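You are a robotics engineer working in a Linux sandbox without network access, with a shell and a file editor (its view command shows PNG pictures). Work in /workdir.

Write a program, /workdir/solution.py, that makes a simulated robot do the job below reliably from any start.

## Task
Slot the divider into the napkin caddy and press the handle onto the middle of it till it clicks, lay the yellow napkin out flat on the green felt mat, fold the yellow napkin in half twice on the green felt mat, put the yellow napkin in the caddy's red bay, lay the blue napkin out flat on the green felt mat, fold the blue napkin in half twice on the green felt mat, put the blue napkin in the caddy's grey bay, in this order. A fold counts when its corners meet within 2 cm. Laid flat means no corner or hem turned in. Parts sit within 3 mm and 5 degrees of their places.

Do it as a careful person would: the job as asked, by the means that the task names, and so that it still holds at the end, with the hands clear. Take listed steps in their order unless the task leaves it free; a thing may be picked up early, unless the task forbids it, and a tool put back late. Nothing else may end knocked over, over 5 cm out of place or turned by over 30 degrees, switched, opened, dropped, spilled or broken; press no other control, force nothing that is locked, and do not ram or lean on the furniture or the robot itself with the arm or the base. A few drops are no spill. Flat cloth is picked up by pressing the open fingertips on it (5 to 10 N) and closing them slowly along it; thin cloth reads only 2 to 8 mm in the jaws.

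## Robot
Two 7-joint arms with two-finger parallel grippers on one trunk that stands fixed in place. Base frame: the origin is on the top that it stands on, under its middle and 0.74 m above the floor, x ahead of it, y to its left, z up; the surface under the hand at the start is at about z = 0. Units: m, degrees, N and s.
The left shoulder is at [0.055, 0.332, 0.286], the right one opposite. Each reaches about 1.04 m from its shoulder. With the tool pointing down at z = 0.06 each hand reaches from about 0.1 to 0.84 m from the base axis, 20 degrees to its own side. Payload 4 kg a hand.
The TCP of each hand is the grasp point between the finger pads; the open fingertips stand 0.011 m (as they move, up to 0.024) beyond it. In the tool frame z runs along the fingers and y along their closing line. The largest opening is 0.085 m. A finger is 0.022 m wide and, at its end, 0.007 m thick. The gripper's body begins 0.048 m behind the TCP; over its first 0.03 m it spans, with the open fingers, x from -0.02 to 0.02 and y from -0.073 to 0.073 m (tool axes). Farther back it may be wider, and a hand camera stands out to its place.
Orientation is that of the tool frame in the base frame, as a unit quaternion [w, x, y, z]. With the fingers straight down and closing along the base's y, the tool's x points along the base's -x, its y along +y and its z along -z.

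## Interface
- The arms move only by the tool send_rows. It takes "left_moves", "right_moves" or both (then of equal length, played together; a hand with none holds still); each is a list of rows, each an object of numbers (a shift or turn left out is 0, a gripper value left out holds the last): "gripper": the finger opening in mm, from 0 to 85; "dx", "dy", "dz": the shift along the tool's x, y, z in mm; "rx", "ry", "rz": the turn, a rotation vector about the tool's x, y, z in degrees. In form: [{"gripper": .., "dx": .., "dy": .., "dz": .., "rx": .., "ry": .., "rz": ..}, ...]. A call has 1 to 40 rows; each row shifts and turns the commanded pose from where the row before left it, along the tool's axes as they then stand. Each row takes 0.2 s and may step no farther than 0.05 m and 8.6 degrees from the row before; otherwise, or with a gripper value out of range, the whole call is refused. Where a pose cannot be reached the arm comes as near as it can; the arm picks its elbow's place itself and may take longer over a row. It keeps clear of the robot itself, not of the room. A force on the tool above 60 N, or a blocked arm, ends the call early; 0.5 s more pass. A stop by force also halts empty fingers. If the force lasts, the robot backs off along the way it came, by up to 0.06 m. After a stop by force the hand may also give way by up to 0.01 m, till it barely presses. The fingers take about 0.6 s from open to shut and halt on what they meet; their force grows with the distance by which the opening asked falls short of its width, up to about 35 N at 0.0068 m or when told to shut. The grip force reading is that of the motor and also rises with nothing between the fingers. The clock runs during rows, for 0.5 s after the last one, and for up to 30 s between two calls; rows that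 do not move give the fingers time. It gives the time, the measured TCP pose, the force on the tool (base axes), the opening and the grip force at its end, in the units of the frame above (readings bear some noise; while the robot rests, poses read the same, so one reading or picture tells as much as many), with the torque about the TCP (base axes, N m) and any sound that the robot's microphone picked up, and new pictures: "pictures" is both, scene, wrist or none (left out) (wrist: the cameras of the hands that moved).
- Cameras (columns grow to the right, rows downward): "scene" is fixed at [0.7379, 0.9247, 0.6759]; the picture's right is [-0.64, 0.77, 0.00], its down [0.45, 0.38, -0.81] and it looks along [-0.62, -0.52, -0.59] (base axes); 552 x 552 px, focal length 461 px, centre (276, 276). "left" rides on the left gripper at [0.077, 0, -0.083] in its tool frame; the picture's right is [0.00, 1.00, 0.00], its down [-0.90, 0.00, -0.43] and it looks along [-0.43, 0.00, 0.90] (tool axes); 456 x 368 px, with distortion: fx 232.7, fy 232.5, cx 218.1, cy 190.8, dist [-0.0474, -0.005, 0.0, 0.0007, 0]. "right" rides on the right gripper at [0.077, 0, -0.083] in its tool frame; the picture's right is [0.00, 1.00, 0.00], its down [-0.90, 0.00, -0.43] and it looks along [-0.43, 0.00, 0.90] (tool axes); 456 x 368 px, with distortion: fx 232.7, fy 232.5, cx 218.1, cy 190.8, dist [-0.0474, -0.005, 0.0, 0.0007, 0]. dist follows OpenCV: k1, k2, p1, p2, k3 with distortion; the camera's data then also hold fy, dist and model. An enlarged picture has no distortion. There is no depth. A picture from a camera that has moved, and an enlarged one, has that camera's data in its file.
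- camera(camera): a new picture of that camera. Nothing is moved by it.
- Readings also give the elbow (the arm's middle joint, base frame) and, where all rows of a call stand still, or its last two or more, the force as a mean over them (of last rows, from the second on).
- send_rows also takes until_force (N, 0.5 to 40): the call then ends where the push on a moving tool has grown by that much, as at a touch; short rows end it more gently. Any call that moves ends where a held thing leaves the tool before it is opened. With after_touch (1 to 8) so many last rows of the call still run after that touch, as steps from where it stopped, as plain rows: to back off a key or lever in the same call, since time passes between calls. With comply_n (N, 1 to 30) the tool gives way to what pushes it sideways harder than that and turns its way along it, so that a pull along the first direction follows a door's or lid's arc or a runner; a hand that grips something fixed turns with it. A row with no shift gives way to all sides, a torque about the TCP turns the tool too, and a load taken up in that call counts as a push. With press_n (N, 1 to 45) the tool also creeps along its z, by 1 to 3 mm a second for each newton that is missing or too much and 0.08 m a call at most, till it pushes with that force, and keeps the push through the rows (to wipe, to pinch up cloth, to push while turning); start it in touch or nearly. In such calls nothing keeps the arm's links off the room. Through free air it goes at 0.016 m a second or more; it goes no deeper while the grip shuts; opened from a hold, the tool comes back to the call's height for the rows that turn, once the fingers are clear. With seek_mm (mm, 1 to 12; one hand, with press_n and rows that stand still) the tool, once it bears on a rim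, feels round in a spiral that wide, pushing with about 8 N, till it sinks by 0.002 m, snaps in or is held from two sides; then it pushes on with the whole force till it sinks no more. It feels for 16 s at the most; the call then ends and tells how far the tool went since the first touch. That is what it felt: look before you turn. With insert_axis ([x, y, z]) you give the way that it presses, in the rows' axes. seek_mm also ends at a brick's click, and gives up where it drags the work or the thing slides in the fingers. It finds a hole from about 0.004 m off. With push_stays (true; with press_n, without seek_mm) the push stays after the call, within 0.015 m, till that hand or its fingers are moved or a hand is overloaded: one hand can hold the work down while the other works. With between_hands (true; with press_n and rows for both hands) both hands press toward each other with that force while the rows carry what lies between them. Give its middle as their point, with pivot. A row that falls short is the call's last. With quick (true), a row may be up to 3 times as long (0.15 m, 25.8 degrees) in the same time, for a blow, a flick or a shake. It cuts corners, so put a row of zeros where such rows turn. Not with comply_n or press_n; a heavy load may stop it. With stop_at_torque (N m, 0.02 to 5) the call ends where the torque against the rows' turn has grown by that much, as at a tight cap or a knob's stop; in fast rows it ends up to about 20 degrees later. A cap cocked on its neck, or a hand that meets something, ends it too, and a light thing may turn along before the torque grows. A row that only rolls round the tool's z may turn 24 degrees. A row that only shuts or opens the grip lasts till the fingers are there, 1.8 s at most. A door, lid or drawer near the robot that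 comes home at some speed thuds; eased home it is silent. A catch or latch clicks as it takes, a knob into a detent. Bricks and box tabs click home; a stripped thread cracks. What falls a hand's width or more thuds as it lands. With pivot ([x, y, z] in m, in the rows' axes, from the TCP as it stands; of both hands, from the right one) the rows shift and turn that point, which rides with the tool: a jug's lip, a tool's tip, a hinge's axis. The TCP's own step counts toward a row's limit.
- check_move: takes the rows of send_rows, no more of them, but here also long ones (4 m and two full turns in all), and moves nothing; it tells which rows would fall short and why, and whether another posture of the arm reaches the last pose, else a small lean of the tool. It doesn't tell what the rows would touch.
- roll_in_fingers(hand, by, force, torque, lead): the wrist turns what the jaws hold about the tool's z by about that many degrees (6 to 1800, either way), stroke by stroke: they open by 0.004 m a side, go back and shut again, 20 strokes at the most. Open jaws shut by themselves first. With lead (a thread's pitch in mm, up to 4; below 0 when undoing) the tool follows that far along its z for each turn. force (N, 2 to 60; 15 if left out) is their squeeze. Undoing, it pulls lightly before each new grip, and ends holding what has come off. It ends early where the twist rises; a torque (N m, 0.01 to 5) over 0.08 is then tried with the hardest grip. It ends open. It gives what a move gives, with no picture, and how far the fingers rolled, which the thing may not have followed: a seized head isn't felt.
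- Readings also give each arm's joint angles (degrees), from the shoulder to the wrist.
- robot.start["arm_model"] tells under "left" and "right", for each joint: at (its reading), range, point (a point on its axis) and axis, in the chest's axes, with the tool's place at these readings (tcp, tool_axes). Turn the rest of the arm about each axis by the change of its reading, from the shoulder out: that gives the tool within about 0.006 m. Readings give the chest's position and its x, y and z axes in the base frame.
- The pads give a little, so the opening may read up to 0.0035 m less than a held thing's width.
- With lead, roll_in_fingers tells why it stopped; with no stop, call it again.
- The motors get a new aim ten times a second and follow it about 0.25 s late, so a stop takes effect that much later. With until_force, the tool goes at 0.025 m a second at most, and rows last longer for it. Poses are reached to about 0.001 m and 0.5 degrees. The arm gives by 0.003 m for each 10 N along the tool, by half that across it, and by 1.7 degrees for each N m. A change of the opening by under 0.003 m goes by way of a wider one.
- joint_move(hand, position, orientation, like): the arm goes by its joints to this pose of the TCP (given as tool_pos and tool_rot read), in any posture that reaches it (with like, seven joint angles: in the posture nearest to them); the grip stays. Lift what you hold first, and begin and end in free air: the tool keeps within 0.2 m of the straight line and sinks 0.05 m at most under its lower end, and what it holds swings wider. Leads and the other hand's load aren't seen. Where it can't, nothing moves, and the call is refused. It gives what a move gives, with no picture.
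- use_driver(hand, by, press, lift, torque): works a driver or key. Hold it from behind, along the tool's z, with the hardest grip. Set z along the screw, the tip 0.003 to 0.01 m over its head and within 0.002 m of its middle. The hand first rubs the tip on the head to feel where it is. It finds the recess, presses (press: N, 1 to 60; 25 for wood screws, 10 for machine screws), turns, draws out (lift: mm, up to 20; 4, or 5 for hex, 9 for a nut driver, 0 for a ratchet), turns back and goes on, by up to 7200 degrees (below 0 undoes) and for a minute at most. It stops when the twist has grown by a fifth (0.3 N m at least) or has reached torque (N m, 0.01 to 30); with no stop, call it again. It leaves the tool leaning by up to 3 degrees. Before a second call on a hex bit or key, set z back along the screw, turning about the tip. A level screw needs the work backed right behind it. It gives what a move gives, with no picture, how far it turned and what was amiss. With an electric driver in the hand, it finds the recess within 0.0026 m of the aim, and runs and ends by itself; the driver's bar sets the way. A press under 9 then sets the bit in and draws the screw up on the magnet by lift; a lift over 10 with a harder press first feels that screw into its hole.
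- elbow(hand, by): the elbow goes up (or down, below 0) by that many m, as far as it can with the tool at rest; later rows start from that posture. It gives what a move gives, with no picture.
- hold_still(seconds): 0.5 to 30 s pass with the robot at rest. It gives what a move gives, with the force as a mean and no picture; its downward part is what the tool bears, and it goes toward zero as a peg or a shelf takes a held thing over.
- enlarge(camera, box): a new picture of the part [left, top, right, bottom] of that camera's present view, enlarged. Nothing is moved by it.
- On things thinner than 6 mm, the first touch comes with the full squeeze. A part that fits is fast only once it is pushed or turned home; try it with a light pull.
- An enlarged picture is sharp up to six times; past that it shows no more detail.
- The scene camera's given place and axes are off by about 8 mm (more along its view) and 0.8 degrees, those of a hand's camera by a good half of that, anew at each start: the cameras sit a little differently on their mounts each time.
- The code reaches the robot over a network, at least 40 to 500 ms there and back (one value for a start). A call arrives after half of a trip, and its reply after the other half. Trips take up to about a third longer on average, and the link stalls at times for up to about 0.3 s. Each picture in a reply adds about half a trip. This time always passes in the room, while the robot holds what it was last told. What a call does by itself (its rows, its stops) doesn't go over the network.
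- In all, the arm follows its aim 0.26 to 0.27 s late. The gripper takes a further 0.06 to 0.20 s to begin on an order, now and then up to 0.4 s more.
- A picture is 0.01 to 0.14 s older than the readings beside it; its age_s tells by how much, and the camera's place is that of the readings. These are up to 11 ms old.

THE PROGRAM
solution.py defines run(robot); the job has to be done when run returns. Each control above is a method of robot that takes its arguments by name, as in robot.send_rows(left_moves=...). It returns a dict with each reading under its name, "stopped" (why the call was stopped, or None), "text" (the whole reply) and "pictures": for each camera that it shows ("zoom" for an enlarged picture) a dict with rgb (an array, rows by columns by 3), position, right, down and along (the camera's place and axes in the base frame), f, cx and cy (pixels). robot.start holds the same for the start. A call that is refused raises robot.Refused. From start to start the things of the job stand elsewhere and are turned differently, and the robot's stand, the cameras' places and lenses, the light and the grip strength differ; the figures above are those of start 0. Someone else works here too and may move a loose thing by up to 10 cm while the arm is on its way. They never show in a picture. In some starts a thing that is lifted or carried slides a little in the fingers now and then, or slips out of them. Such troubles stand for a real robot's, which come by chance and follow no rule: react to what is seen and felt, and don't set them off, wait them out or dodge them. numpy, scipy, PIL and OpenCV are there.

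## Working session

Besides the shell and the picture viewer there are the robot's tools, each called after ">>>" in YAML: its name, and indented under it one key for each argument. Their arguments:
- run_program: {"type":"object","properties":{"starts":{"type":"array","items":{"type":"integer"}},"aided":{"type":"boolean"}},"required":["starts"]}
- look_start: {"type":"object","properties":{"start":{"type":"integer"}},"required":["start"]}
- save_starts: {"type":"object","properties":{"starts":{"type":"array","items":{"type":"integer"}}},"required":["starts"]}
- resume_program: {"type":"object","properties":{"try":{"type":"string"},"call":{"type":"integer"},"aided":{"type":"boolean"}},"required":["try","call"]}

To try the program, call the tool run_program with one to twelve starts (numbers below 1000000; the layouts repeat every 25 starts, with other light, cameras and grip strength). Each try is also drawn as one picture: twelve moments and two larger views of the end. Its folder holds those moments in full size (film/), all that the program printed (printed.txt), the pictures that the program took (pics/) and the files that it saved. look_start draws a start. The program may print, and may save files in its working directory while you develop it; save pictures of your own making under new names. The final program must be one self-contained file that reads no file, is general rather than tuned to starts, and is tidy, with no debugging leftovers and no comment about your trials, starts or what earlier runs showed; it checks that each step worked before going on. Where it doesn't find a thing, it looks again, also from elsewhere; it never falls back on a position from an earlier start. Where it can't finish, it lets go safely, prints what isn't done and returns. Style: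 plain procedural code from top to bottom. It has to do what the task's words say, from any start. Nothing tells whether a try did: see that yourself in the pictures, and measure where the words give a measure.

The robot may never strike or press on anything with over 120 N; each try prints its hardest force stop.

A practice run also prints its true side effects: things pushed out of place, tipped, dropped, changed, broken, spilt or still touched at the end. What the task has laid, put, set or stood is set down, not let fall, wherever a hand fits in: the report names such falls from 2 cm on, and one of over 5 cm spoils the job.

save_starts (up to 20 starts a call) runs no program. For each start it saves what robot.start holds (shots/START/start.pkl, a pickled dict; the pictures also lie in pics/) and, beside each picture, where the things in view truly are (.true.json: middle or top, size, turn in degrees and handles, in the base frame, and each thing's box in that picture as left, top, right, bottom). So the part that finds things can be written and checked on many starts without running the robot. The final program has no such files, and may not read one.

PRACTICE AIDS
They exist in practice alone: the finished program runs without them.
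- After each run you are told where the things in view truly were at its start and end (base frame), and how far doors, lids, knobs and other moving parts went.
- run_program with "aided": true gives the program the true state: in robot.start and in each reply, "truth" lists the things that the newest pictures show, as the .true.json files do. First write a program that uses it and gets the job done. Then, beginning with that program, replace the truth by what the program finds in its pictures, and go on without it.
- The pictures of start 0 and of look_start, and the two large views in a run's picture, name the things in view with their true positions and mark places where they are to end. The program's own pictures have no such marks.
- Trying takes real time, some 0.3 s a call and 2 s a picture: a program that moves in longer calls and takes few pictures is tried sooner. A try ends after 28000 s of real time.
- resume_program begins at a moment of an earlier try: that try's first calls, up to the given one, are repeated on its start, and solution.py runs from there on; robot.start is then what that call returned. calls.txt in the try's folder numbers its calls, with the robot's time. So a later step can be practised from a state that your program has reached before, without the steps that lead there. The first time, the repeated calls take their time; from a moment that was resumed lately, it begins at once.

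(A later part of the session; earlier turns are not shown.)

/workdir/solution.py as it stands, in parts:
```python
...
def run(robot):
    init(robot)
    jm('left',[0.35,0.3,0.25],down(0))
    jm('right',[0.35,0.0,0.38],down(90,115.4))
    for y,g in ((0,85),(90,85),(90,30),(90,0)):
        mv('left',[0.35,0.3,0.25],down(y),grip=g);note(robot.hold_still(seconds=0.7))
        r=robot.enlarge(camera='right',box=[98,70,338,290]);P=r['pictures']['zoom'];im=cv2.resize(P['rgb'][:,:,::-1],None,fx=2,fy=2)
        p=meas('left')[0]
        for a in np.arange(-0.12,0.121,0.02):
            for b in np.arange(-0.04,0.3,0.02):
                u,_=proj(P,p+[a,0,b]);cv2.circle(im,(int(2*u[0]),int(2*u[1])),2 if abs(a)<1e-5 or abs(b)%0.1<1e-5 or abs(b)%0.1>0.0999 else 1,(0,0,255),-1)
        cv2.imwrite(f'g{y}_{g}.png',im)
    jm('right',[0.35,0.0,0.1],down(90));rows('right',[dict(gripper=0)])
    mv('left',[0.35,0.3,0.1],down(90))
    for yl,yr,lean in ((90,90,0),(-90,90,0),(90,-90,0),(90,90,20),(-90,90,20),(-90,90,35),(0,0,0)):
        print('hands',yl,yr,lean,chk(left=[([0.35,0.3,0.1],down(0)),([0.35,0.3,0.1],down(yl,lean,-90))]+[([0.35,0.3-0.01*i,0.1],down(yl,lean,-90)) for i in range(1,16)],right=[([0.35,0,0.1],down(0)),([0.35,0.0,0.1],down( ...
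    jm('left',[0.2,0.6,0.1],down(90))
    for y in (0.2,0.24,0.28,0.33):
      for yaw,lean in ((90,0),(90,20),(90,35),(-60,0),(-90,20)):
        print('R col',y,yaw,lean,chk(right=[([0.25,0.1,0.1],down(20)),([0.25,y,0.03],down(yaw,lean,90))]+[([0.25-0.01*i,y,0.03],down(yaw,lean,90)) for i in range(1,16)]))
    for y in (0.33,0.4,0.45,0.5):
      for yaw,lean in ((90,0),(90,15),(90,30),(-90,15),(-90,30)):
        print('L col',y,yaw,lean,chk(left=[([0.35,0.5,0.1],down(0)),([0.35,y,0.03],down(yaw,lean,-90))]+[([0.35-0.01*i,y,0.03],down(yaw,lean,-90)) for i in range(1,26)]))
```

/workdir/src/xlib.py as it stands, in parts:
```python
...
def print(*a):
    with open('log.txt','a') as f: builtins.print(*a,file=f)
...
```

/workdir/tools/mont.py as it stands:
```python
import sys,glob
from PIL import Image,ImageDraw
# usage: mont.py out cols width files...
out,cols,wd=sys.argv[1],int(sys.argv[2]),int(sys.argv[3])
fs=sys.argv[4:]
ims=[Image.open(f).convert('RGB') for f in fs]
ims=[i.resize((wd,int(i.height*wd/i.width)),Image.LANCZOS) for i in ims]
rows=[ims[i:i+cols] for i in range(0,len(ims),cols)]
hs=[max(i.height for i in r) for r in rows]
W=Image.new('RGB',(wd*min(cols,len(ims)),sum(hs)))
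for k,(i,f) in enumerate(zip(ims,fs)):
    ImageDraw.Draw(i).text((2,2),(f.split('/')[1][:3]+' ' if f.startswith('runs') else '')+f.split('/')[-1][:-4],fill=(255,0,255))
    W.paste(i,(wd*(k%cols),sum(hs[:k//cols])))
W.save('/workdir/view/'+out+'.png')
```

>>> run_program:
  starts: [8]

```text
start 8: the program crashed; ended at 5 s after 2 calls; force stops 0; side effects: none; picture: runs/008_start8/film.png
truly, at the start (base frame, m): napkin caddy middle [0.253, 0.674, 0.02], turned 91.0 degrees; caddy divider middle [0.168, 0.672, 0.044], turned 91.0 degrees; caddy handle middle [0.343, 0.676, 0.017], turned 101.0 degrees; yellow napkin middle [0.348, 0.108, 0.014], its own corners [[0.34, 0.005, 0.001], [0.413, 0.085, 0.001], [0.273, 0.205, 0.011], [0.293, 0.067, 0.001]], 35% lying open; green felt mat top [0.25, 0.375, 0.003], turned 90.0 degrees; caddy's red bay top [0.344, 0.676, 0.006], turned 91.0 degrees; blue napkin middle [0.126, 0.089, 0.016], its own corners [[0.138, 0.056, 0.001], [0.039, 0.107, 0.007], [0.041, 0.185, 0.016], [0.238, 0.124, 0.001]], 38% lying open; caddy's grey bay top [0.162, 0.672, 0.006], turned 91.0 degrees; teal sock middle [0.27, -0.11, 0.004], its own corners (two of the hem, then the upper outer ends) [[0.413, -0.142, 0.005], [0.276, -0.044, 0.005], [0.119, -0.122, 0.006], [0.147, -0.172, 0.007]], the middle of its top edge [0.299, -0.114, 0.001], 100% lying open; teal sock middle [0.27, -0.215, 0.004], its own corners (two of the hem, then the upper outer ends) [[0.413, -0.247, 0.005], [0.276, -0.149, 0.005], [0.119, -0.227, 0.006], [0.147, -0.277, 0.007]], the middle of its top edge [0.299, -0.219, 0.001], 100% lying open
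truly, at the end (base frame, m): napkin caddy middle [0.253, 0.674, 0.02], turned 91.0 degrees; caddy divider middle [0.168, 0.672, 0.044], turned 91.0 degrees; caddy handle middle [0.343, 0.676, 0.017], turned 101.0 degrees; yellow napkin middle [0.348, 0.108, 0.014], its own corners [[0.34, 0.005, 0.001], [0.413, 0.085, 0.001], [0.273, 0.205, 0.011], [0.293, 0.067, 0.001]], 35% lying open; green felt mat top [0.25, 0.375, 0.003], turned 90.0 degrees; caddy's red bay top [0.344, 0.676, 0.006], turned 91.0 degrees; blue napkin middle [0.126, 0.089, 0.016], its own corners [[0.138, 0.056, 0.001], [0.039, 0.107, 0.007], [0.041, 0.185, 0.016], [0.238, 0.124, 0.001]], 38% lying open; caddy's grey bay top [0.162, 0.672, 0.006], turned 91.0 degrees; teal sock middle [0.27, -0.11, 0.004], its own corners (two of the hem, then the upper outer ends) [[0.413, -0.142, 0.005], [0.276, -0.044, 0.005], [0.119, -0.122, 0.006], [0.147, -0.172, 0.007]], the middle of its top edge [0.299, -0.114, 0.001], 100% lying open; teal sock middle [0.27, -0.215, 0.004], its own corners (two of the hem, then the upper outer ends) [[0.413, -0.247, 0.005], [0.276, -0.149, 0.005], [0.119, -0.227, 0.006], [0.147, -0.277, 0.007]], the middle of its top edge [0.299, -0.219, 0.001], 100% lying open
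Traceback (most recent call last):
  File "solution.py", line 125, in run
    jm('right',[0.35,0.0,0.38],down(90,115.4))
    ~~^^^^^^^^^^^^^^^^^^^^^^^^^^^^^^^^^^^^^^^^
  File "solution.py", line 67, in jm
    r=note(S['robot'].joint_move(hand=h,position=[float(x) for x in p],orientation=[q[3],q[0],q[1],q[2]],like=[float(x) for x in np.clip(ik(h,p,R),-174,174)]))
           ~~~~~~~~~~~~~~~~~~~~~^^^^^^^^^^^^^^^^^^^^^^^^^^^^^^^^^^^^^^^^^^^^^^^^^^^^^^^^^^^^^^^^^^^^^^^^^^^^^^^^^^^^^^^^^^^^^^^^^^^^^^^^^^^^^^^^^^^^^^^^^^^^^^
Refused: it found no way there; nothing moved
```

```bash
cd /workdir; D=$(ls -d runs/*/ | tail -1); grep -E "^(hands|R col|L col)" $D/log.txt | sed 's/hand would fall short//g' | cut -c1-150;  python3 tools/mont.py a 2 800 $D/g*.png
```

```text
Traceback (most recent call last):
  File "/workdir/tools/mont.py", line 6, in <module>
    ims=[Image.open(f).convert('RGB') for f in fs]
         ~~~~~~~~~~^^^
FileNotFoundError: [Errno 2] No such file or directory: 'runs/008_start8//g*.png'
```

View /workdir/view/a.png

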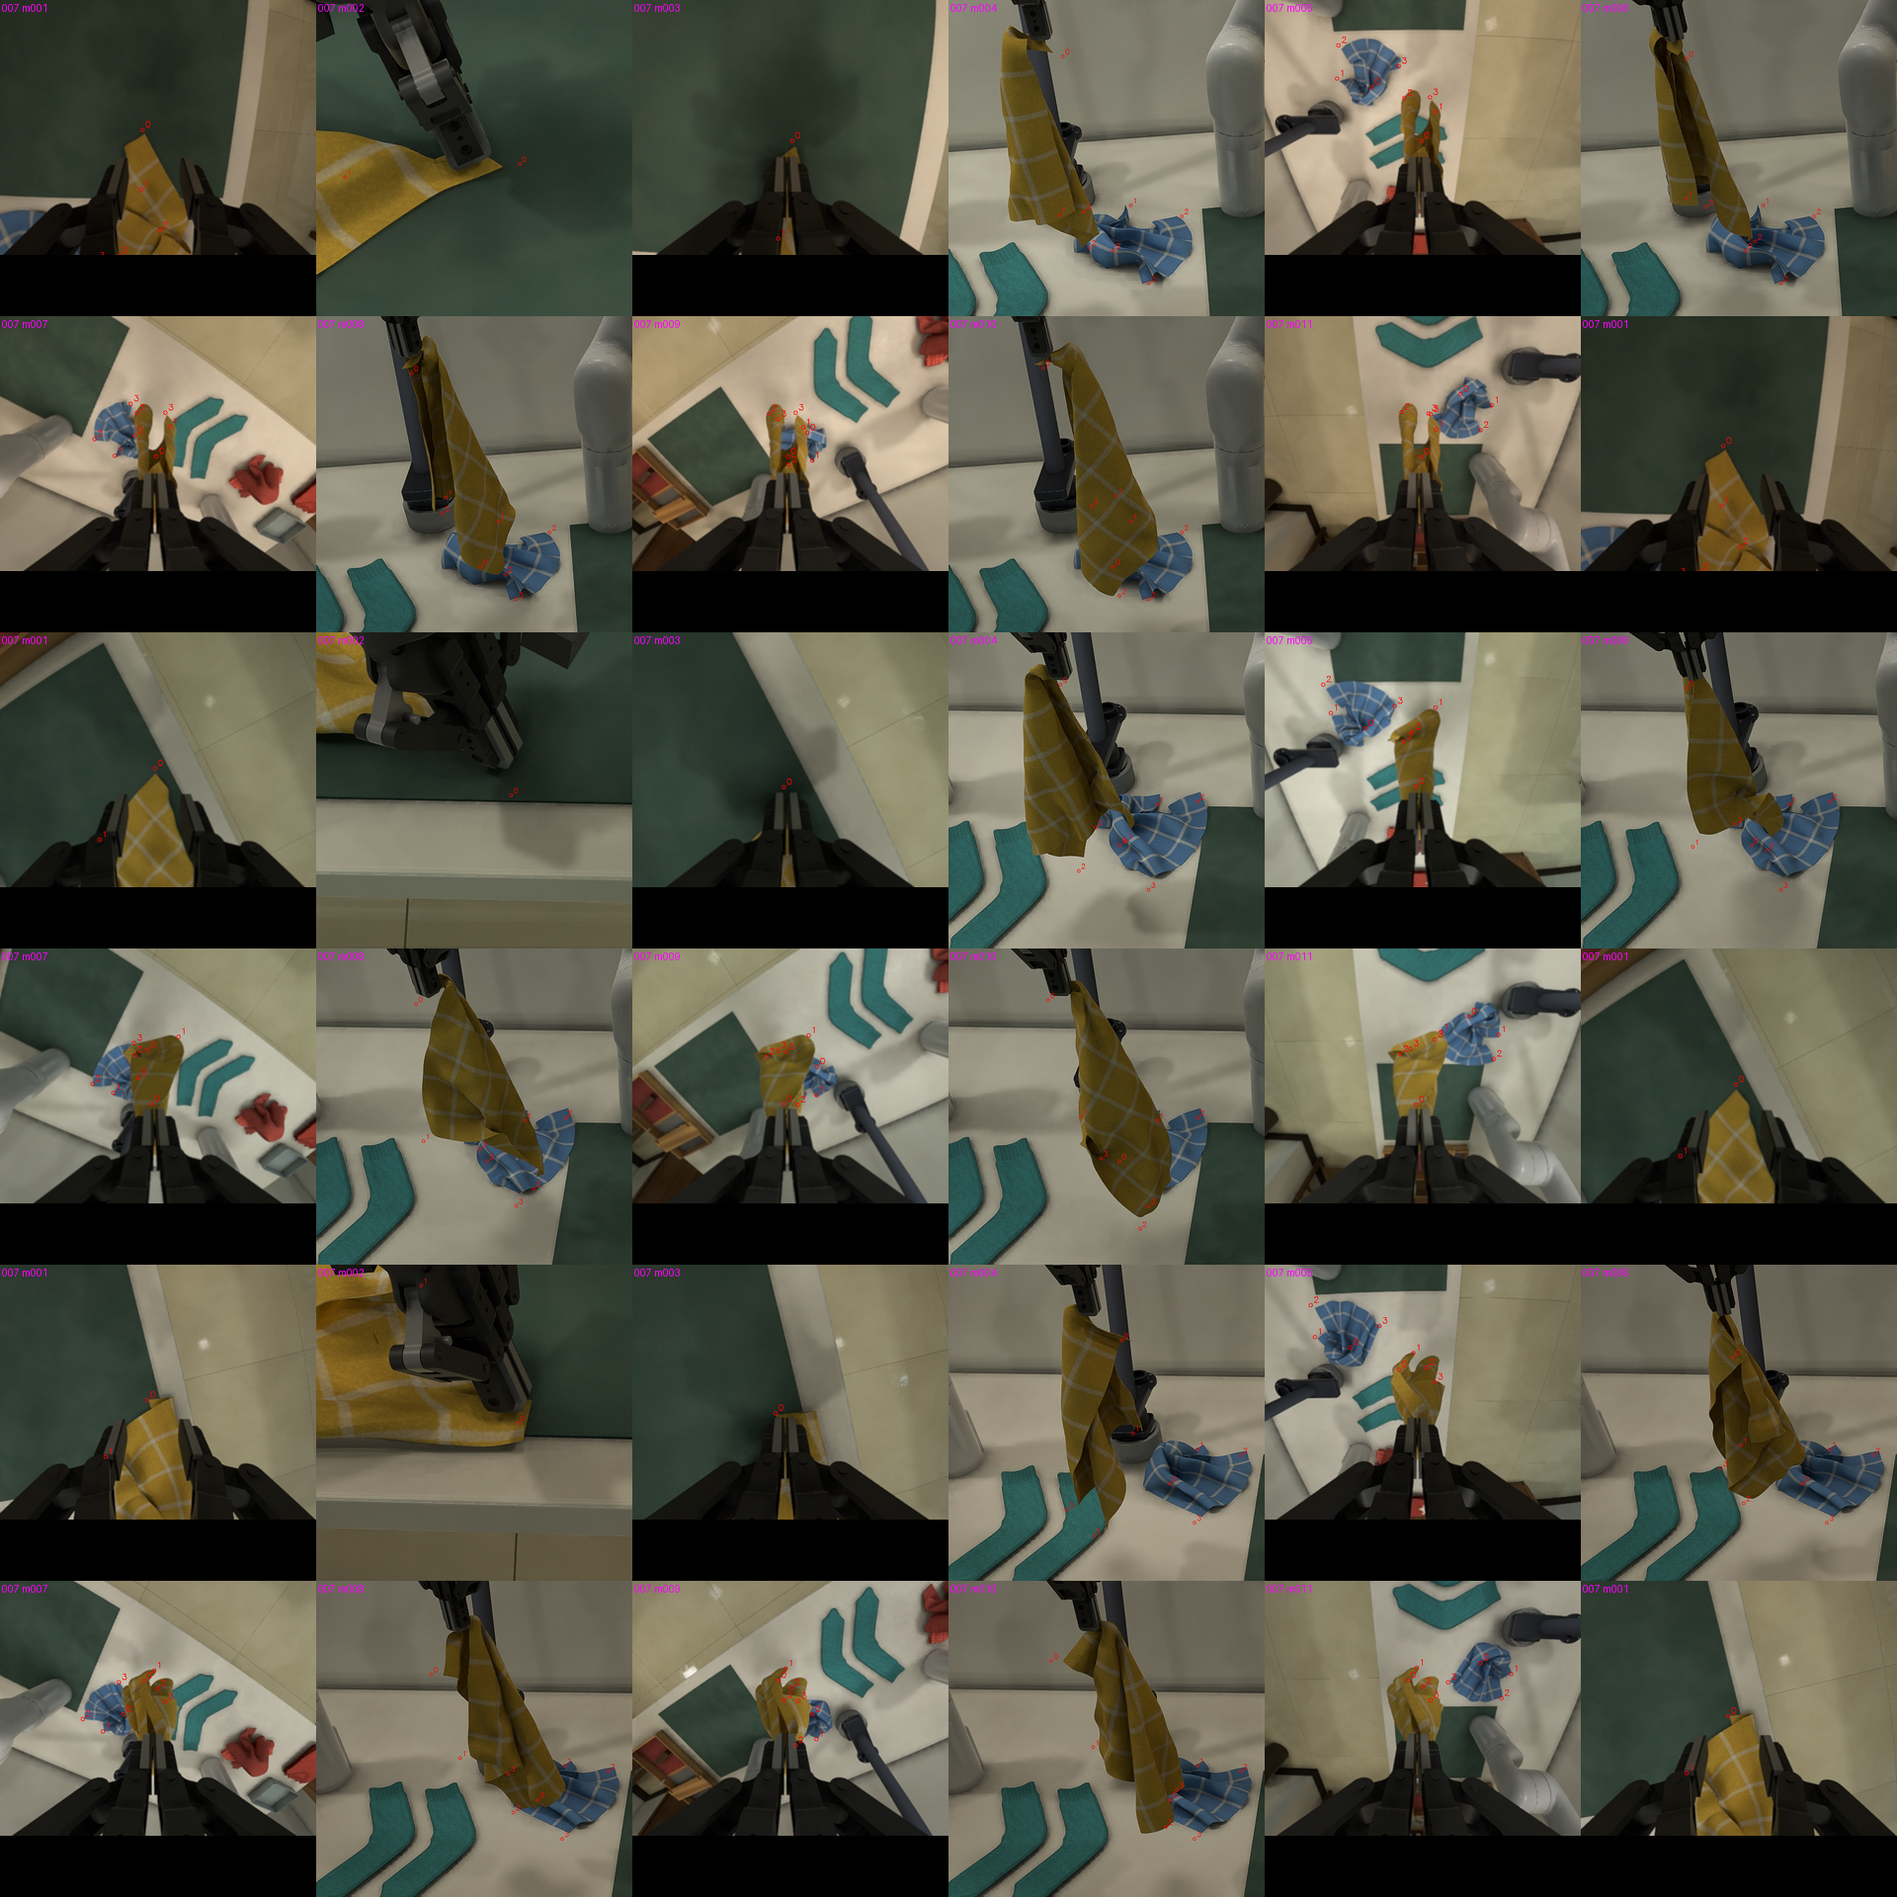

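```bash
cd /workdir; rm view/a.png; sed -i "s/jm('right',\[0.35,0.0,0.38\],down(90,115.4))/jm('right',[0.35,0.25,0.35],down(90,105))/; s/\[0.35,0.3,0.25\]/[0.35,0.55,0.2]/g; s/    jm('right',\[0.35,0.0,0.1\],down(90));/    mv('right',[0.35,0.2,0.3],down(90,30));jm('right',[0.35,0.0,0.1],down(90));/" solution.py
```

```text
(no output)
```

>>> run_program:
  starts: [8]
  aided: true

```text
start 8: the program crashed; ended at 7 s after 2 calls; force stops 0; side effects: none; picture: runs/009_start8/film.png
truly, at the start (base frame, m): napkin caddy middle [0.253, 0.674, 0.02], turned 91.0 degrees; caddy divider middle [0.168, 0.672, 0.044], turned 91.0 degrees; caddy handle middle [0.343, 0.676, 0.017], turned 101.0 degrees; yellow napkin middle [0.348, 0.108, 0.014], its own corners [[0.34, 0.005, 0.001], [0.413, 0.085, 0.001], [0.273, 0.205, 0.011], [0.293, 0.067, 0.001]], 35% lying open; green felt mat top [0.25, 0.375, 0.003], turned 90.0 degrees; caddy's red bay top [0.344, 0.676, 0.006], turned 91.0 degrees; blue napkin middle [0.126, 0.089, 0.016], its own corners [[0.138, 0.056, 0.001], [0.039, 0.107, 0.007], [0.041, 0.185, 0.016], [0.238, 0.124, 0.001]], 38% lying open; caddy's grey bay top [0.162, 0.672, 0.006], turned 91.0 degrees; teal sock middle [0.27, -0.11, 0.004], its own corners (two of the hem, then the upper outer ends) [[0.413, -0.142, 0.005], [0.276, -0.044, 0.005], [0.119, -0.122, 0.006], [0.147, -0.172, 0.007]], the middle of its top edge [0.299, -0.114, 0.001], 100% lying open; teal sock middle [0.27, -0.215, 0.004], its own corners (two of the hem, then the upper outer ends) [[0.413, -0.247, 0.005], [0.276, -0.149, 0.005], [0.119, -0.227, 0.006], [0.147, -0.277, 0.007]], the middle of its top edge [0.299, -0.219, 0.001], 100%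 lying open
truly, at the end (base frame, m): napkin caddy middle [0.253, 0.674, 0.02], turned 91.0 degrees; caddy divider middle [0.168, 0.672, 0.044], turned 91.0 degrees; caddy handle middle [0.343, 0.676, 0.017], turned 101.0 degrees; yellow napkin middle [0.348, 0.108, 0.014], its own corners [[0.34, 0.005, 0.001], [0.413, 0.085, 0.001], [0.273, 0.205, 0.011], [0.293, 0.067, 0.001]], 35% lying open; green felt mat top [0.25, 0.375, 0.003], turned 90.0 degrees; caddy's red bay top [0.344, 0.676, 0.006], turned 91.0 degrees; blue napkin middle [0.126, 0.089, 0.016], its own corners [[0.138, 0.056, 0.001], [0.039, 0.107, 0.007], [0.041, 0.185, 0.016], [0.238, 0.124, 0.001]], 38% lying open; caddy's grey bay top [0.162, 0.672, 0.006], turned 91.0 degrees; teal sock middle [0.27, -0.11, 0.004], its own corners (two of the hem, then the upper outer ends) [[0.413, -0.142, 0.005], [0.276, -0.044, 0.005], [0.119, -0.122, 0.006], [0.147, -0.172, 0.007]], the middle of its top edge [0.299, -0.114, 0.001], 100% lying open; teal sock middle [0.27, -0.215, 0.004], its own corners (two of the hem, then the upper outer ends) [[0.413, -0.247, 0.005], [0.276, -0.149, 0.005], [0.119, -0.227, 0.006], [0.147, -0.277, 0.007]], the middle of its top edge [0.299, -0.219, 0.001], 100% lying open
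Traceback (most recent call last):
  File "solution.py", line 125, in run
    jm('right',[0.35,0.25,0.35],down(90,105))
    ~~^^^^^^^^^^^^^^^^^^^^^^^^^^^^^^^^^^^^^^^
  File "solution.py", line 67, in jm
    r=note(S['robot'].joint_move(hand=h,position=[float(x) for x in p],orientation=[q[3],q[0],q[1],q[2]],like=[float(x) for x in np.clip(ik(h,p,R),-174,174)]))
           ~~~~~~~~~~~~~~~~~~~~~^^^^^^^^^^^^^^^^^^^^^^^^^^^^^^^^^^^^^^^^^^^^^^^^^^^^^^^^^^^^^^^^^^^^^^^^^^^^^^^^^^^^^^^^^^^^^^^^^^^^^^^^^^^^^^^^^^^^^^^^^^^^^^
Refused: it found no way there; nothing moved
```

```bash
cd /workdir; D=$(ls -d runs/*/ | tail -1); grep -E "^(hands|R col|L col|right)" $D/log.txt | sed -E 's/hand would fall short//g; s/rows? [0-9, ]+ \(/(/' | cut -c1-110;  python3 tools/mont.py a 2 700 $D/g*.png
```

```text
Traceback (most recent call last):
  File "/workdir/tools/mont.py", line 6, in <module>
    ims=[Image.open(f).convert('RGB') for f in fs]
         ~~~~~~~~~~^^^
FileNotFoundError: [Errno 2] No such file or directory: 'runs/009_start8//g*.png'
```

View /workdir/view/a.png

```text
The path /workdir/view/a.png does not exist. Please provide a valid path.
```

```bash
cd /workdir; sed -i "s/jm('right',\[0.35,0.25,0.35\],down(90,105))/mv('right',[0.35,0.1,0.3],down(90,0));mv('right',[0.35,0.25,0.35],down(90,100))/" solution.py
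```

```text
(no output)
```

>>> run_program:
  starts: [8]
  aided: true

```text
start 8: the program ran to its end; ended at 47 s after 67 calls; force stops 0; side effects: none; picture: runs/010_start8/film.png
truly, at the start (base frame, m): napkin caddy middle [0.253, 0.674, 0.02], turned 91.0 degrees; caddy divider middle [0.168, 0.672, 0.044], turned 91.0 degrees; caddy handle middle [0.343, 0.676, 0.017], turned 101.0 degrees; yellow napkin middle [0.348, 0.108, 0.014], its own corners [[0.34, 0.005, 0.001], [0.413, 0.085, 0.001], [0.273, 0.205, 0.011], [0.293, 0.067, 0.001]], 35% lying open; green felt mat top [0.25, 0.375, 0.003], turned 90.0 degrees; caddy's red bay top [0.344, 0.676, 0.006], turned 91.0 degrees; blue napkin middle [0.126, 0.089, 0.016], its own corners [[0.138, 0.056, 0.001], [0.039, 0.107, 0.007], [0.041, 0.185, 0.016], [0.238, 0.124, 0.001]], 38% lying open; caddy's grey bay top [0.162, 0.672, 0.006], turned 91.0 degrees; teal sock middle [0.27, -0.11, 0.004], its own corners (two of the hem, then the upper outer ends) [[0.413, -0.142, 0.005], [0.276, -0.044, 0.005], [0.119, -0.122, 0.006], [0.147, -0.172, 0.007]], the middle of its top edge [0.299, -0.114, 0.001], 100% lying open; teal sock middle [0.27, -0.215, 0.004], its own corners (two of the hem, then the upper outer ends) [[0.413, -0.247, 0.005], [0.276, -0.149, 0.005], [0.119, -0.227, 0.006], [0.147, -0.277, 0.007]], the middle of its top edge [0.299, -0.219, 0.001], 100% lying open
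truly, at the end (base frame, m): napkin caddy middle [0.253, 0.674, 0.02], turned 91.0 degrees; caddy divider middle [0.168, 0.672, 0.044], turned 91.0 degrees; caddy handle middle [0.343, 0.676, 0.017], turned 101.0 degrees; yellow napkin middle [0.348, 0.108, 0.014], its own corners [[0.34, 0.005, 0.001], [0.413, 0.085, 0.001], [0.273, 0.205, 0.011], [0.293, 0.067, 0.001]], 35% lying open; green felt mat top [0.25, 0.375, 0.003], turned 90.0 degrees; caddy's red bay top [0.344, 0.676, 0.006], turned 91.0 degrees; blue napkin middle [0.126, 0.089, 0.016], its own corners [[0.138, 0.056, 0.001], [0.039, 0.107, 0.007], [0.041, 0.185, 0.016], [0.238, 0.124, 0.001]], 38% lying open; caddy's grey bay top [0.162, 0.672, 0.006], turned 91.0 degrees; teal sock middle [0.27, -0.11, 0.004], its own corners (two of the hem, then the upper outer ends) [[0.413, -0.142, 0.005], [0.276, -0.044, 0.005], [0.119, -0.122, 0.006], [0.147, -0.172, 0.007]], the middle of its top edge [0.299, -0.114, 0.001], 100% lying open; teal sock middle [0.27, -0.215, 0.004], its own corners (two of the hem, then the upper outer ends) [[0.413, -0.247, 0.005], [0.276, -0.149, 0.005], [0.119, -0.227, 0.006], [0.147, -0.277, 0.007]], the middle of its top edge [0.299, -0.219, 0.001], 100% lying open
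```

```bash
cd /workdir; D=$(ls -d runs/*/ | tail -1); grep -E "^(hands|R col|L col|right)" $D/log.txt | sed -E 's/hand would fall short//g; s/rows? [0-9, ]+ \(/(/' | cut -c1-110;  python3 tools/mont.py a 2 700 $D/g*.png
```

```text
hands 90 90 0 every row is in reach
hands -90 90 0 every row is in reach
hands 90 -90 0 left : (row 12: the arm would meet the other arm; short by 0.007 m and 0.0 degrees; another pos
right : (row 13: the arm would meet the other arm; short by 0.01 m and 0.0 degrees; another posture of the arm
hands 90 90 20 every row is in reach
hands -90 90 20 every row is in reach
hands -90 90 35 every row is in reach
hands 0 0 0 right : (row 13: the arm would meet the other arm; short by 0.009 m and 0.0 degrees; another postu
R col 0.2 90 0 right : (row 16: the arm would meet the robot's body; short by 0.008 m and 0.0 degrees; no clea
R col 0.2 90 20 every row is in reach
R col 0.2 90 35 every row is in reach
R col 0.2 -60 0 every row is in reach
R col 0.2 -90 20 every row is in reach
R col 0.24 90 0 right : (row 12: the arm would meet the robot's body; short by 0.006 m and 0.0 degrees; no cle
R col 0.24 90 20 right : (row 16: the arm would meet the robot's body; short by 0.005 m and 0.0 degrees; no cl
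R col 0.24 90 35 every row is in reach
R col 0.24 -60 0 right : (row 15: the arm would meet the robot's body; short by 0.006 m and 0.0 degrees; no cl
R col 0.24 -90 20 every row is in reach
R col 0.28 90 0 right : (row 11: the arm would meet the robot's body; short by 0.003 m and 0.0 degrees; no cle
R col 0.28 90 20 right : (row 13: the arm would meet the robot's body; short by 0.009 m and 0.0 degrees; no cl
R col 0.28 90 35 right : (row 16: the arm would meet the robot's body; short by 0.011 m and 0.0 degrees; no cl
R col 0.28 -60 0 right : (row 12: the arm would meet the other arm; short by 0.01 m and 0.0 degrees; no clear 
R col 0.28 -90 20 right : (row 15: the arm would meet the robot's body; short by 0.005 m and 0.0 degrees; no c
R col 0.33 90 0 right : (row 10: the arm would meet the robot's body; short by 0.01 m and 0.0 degrees; no clea
R col 0.33 90 20 right : (row 10: the arm would meet the robot's body; short by 0.009 m and 0.0 degrees; no cl
R col 0.33 90 35 right : (row 11: the arm would meet the robot's body; short by 0.012 m and 0.0 degrees; no cl
R col 0.33 -60 0 right : (row 11: the arm would meet the other arm; short by 0.013 m and 0.0 degrees; no clear
R col 0.33 -90 20 right : (row 10: the arm would meet the robot's body; short by 0.009 m and 0.0 degrees; no c
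L col 0.33 90 0 left : (row 8: joint 4 at its end (1 is at the shoulder); short by 0.007 m and 0.0 degrees; no
L col 0.33 90 15 left : (row 10: joint 4 at its end (1 is at the shoulder); short by 0.011 m and 0.0 degrees; 
L col 0.33 90 30 left : (row 14: joint 4 at its end (1 is at the shoulder); short by 0.01 m and 0.0 degrees; n
L col 0.33 -90 15 left : (row 10: joint 4 at its end (1 is at the shoulder); short by 0.008 m and 0.0 degrees;
L col 0.33 -90 30 left : (row 14: joint 4 at its end (1 is at the shoulder); short by 0.006 m and 0.0 degrees;
L col 0.4 90 0 left : (row 9: joint 4 at its end (1 is at the shoulder); short by 0.005 m and 0.0 degrees; no 
L col 0.4 90 15 left : (row 15: joint 4 at its end (1 is at the shoulder); short by 0.012 m and 0.0 degrees; n
L col 0.4 90 30 left : (row 27: joint 4 at its end (1 is at the shoulder); short by 0.01 m and 0.0 degrees; no
L col 0.4 -90 15 left : (row 14: joint 4 at its end (1 is at the shoulder); short by 0.006 m and 0.0 degrees; 
L col 0.4 -90 30 left : (row 25: joint 4 at its end (1 is at the shoulder); short by 0.005 m and 0.0 degrees; 
L col 0.45 90 0 left : (row 13: joint 4 at its end (1 is at the shoulder); short by 0.012 m and 0.0 degrees; n
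L col 0.45 90 15 left : (row 21: joint 4 at its end (1 is at the shoulder); short by 0.01 m and 0.0 degrees; n
L col 0.45 90 30 every row is in reach
L col 0.45 -90 15 left : (row 20: joint 4 at its end (1 is at the shoulder); short by 0.006 m and 0.0 degrees;
L col 0.45 -90 30 every row is in reach
L col 0.5 90 0 left : (row 17: joint 4 at its end (1 is at the shoulder); short by 0.008 m and 0.0 degrees; no
L col 0.5 90 15 every row is in reach
L col 0.5 90 30 every row is in reach
L col 0.5 -90 15 every row is in reach
L col 0.5 -90 30 every row is in reach
```

View /workdir/view/a.png

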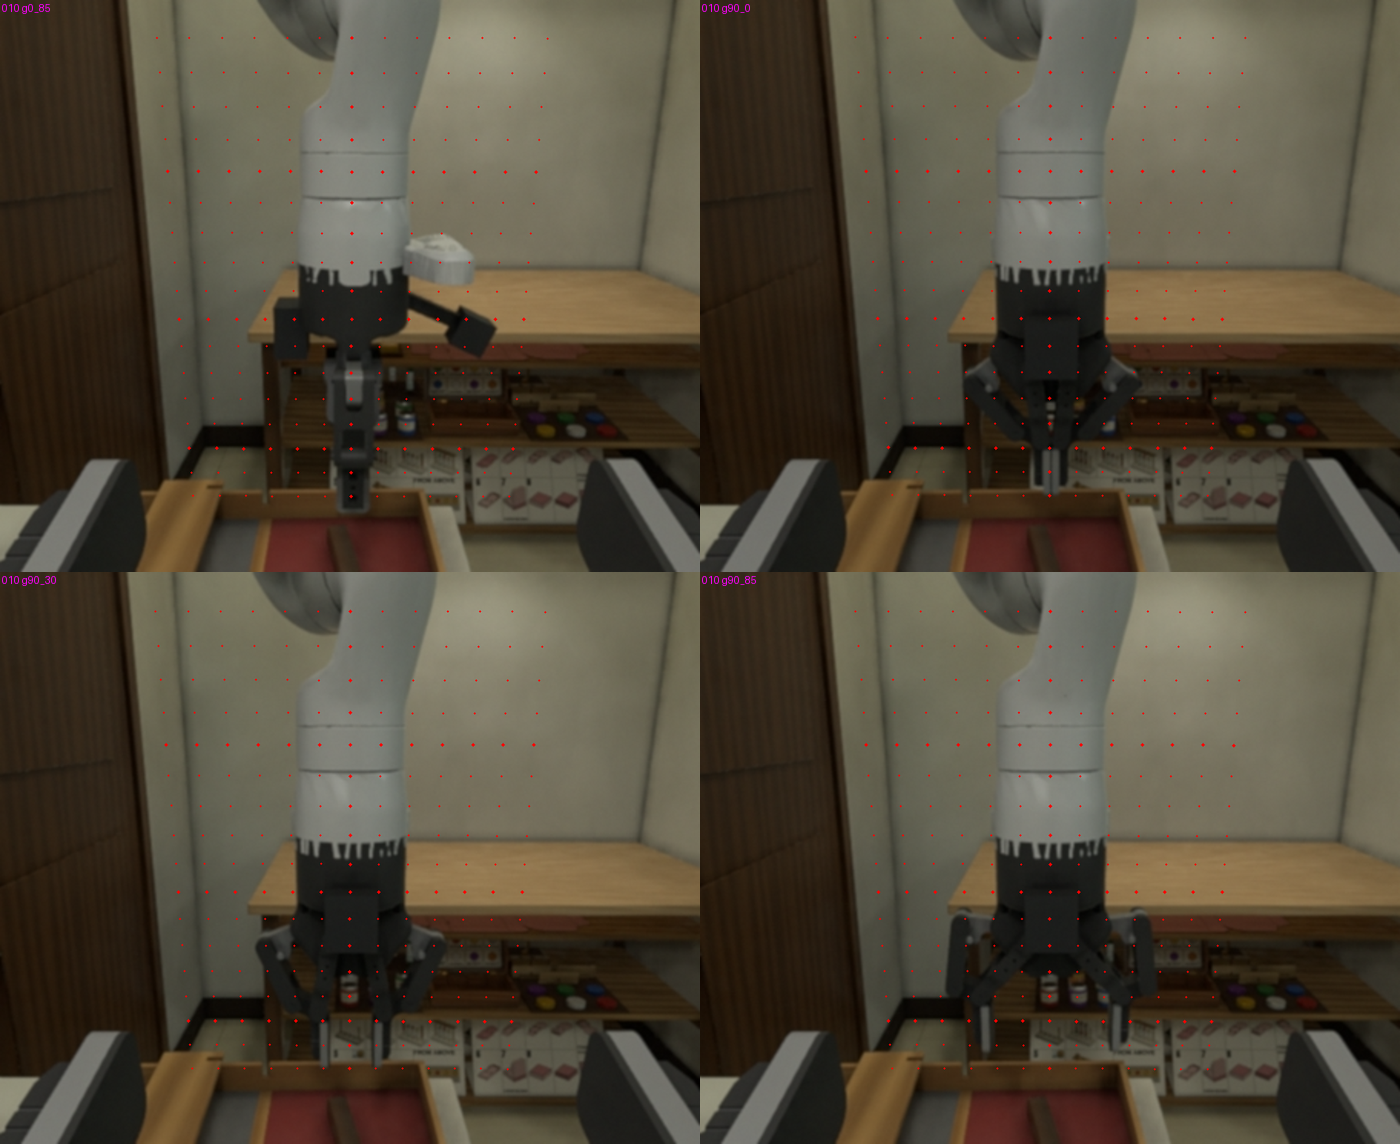

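```bash
cd /workdir; D=$(ls -d runs/*/ | tail -1); head -24 $D/log.txt | tail -12| cut -c1-330
```

```text
hands -90 90 0 every row is in reach
hands 90 -90 0 left hand would fall short: row 12, 13, 14 (row 12: the arm would meet the other arm; short by 0.007 m and 0.0 degrees; another posture of the arm reaches the last pose)
right hand would fall short: row 13, 14 (row 13: the arm would meet the other arm; short by 0.01 m and 0.0 degrees; another posture of the arm reaches the last pose)
hands 90 90 20 every row is in reach
hands -90 90 20 every row is in reach
hands -90 90 35 every row is in reach
hands 0 0 0 right hand would fall short: row 13, 14 (row 13: the arm would meet the other arm; short by 0.009 m and 0.0 degrees; another posture of the arm reaches the last pose)
jm real 4.0 sim 5.1 None [0.2, 0.6002, 0.1002] [-62.2, 20.1, 1.1, 129.5, -1.2, 30.4, -25.9] [-63.  20.   0. 129.  -0.  30. -27.]
R col 0.2 90 0 right hand would fall short: row 16, 17 (row 16: the arm would meet the robot's body; short by 0.008 m and 0.0 degrees; no clear posture reaches the last pose from here; it does with the tool turned by [0.0, 15.0, 0.0] degrees about the base axes)
R col 0.2 90 20 every row is in reach
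R col 0.2 90 35 every row is in reach
R col 0.2 -60 0 every row is in reach
```

```bash
cd /workdir; cat > tools/col.py <<'E'
import pickle,json,numpy as np,cv2
np.set_printoptions(precision=2,suppress=True,linewidth=200)
def proj(P,p):
    d=np.array(p)-P['position'];x,y=d@P['right']/(d@P['along']),d@P['down']/(d@P['along'])
    if 'dist' in P: r=x*x+y*y;k=1+P['dist'][0]*r+P['dist'][1]*r*r;x*=k;y*=k
    return int(P['cx']+P['f']*x),int(P['cy']+P['f']*y)
A={}
for s in list(range(28))+[50,51]:
    d=pickle.load(open(f'shots/{s}/start.pkl','rb'));T={}
    for c in ('scene','left','right'):
        for t in json.load(open(f'shots/{s}/pics/000_{c}.true.json'))['things']: T.setdefault(t['name'],t)
    pts={n:np.array(t.get('centre') or t['top']) for n,t in T.items()}
    m=pts['green felt mat'].copy();pts['table']=m+[0.2,0,-0.003];pts["caddy's red bay"]+=[0.04,0,0];pts["caddy's grey bay"]=0.6*pts['napkin caddy']+0.4*pts["caddy's grey bay"];pts["caddy's grey bay"][2]=0.006;pts['caddy handle'][2]=0.026;del pts['napkin caddy']
    for c in ('scene','left','right'):
        P=d['pictures'][c]
        for n,p in pts.items():
            if n=='green felt mat' and c!='scene': p=p+[-0.1 if c=='left' else 0,0.13 if c=='left' else -0.12,0]
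            if n=='table' and c!='scene': p=np.array([-0.05,0.5,0]) if c=='left' else m+[0.2,-0.1,-0.003]
            u,v=proj(P,p)
            if 2<u<P['rgb'].shape[1]-3 and 2<v<(549 if c=='scene' else 220):
                k=7 if 'napkin' in n else 1
                r,g,b=np.log(np.median(P['rgb'][max(v-k,0):v+k+1,max(u-k,0):u+k+1].reshape(-1,3),0)+4)
                A.setdefault(n,[]).append([r-g,b-g,np.exp(g)-4])
for n,a in A.items():
    a=np.array(a);print('%-18s'%n,len(a),*[np.percentile(a[:,i],[0,8,50,92,100]) for i in range(3)])
E
python3 tools/col.py
```

```text
caddy divider      62 [-0.23  0.17  0.3   0.36  0.4 ] [-1.03 -0.63 -0.55 -0.4  -0.18] [ 43.    61.    86.5  122.12 143.  ]
caddy handle       43 [-0.21  0.12  0.35  0.81  0.88] [-0.56 -0.54 -0.26 -0.16 -0.07] [  6.    11.08  35.    57.56 116.  ]
yellow napkin      60 [0.12 0.19 0.23 0.29 0.31] [-1.15 -1.05 -0.92 -0.84 -0.76] [ 54.    60.16  94.5  118.84 142.  ]
green felt mat     87 [-0.31 -0.28 -0.23 -0.17  0.23] [-0.41 -0.24 -0.2  -0.15 -0.12] [39.   48.   60.   76.12 95.  ]
caddy's red bay    41 [-0.32 -0.09  0.79  0.84  0.88] [-0.49 -0.27 -0.16 -0.12 -0.08] [18.  28.2 37.  56.6 94. ]
blue napkin        30 [-0.49 -0.46 -0.33 -0.27 -0.23] [0.14 0.17 0.26 0.33 0.36] [37. 39. 53. 74. 78.]
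caddy's grey bay   66 [-0.3  -0.13  0.09  0.32  0.35] [-0.98 -0.58 -0.19 -0.08 -0.03] [ 32.   51.4  71.  104.  122. ]
teal sock          57 [-0.74 -0.72 -0.63  0.03  0.07] [-0.15 -0.1  -0.04 -0.01  0.03] [ 16.    76.44  97.   164.08 207.  ]
table              82 [-0.2   0.    0.04  0.1   0.12] [-0.22 -0.19 -0.14 -0.1  -0.08] [ 39.   115.48 143.5  174.   199.  ]
```

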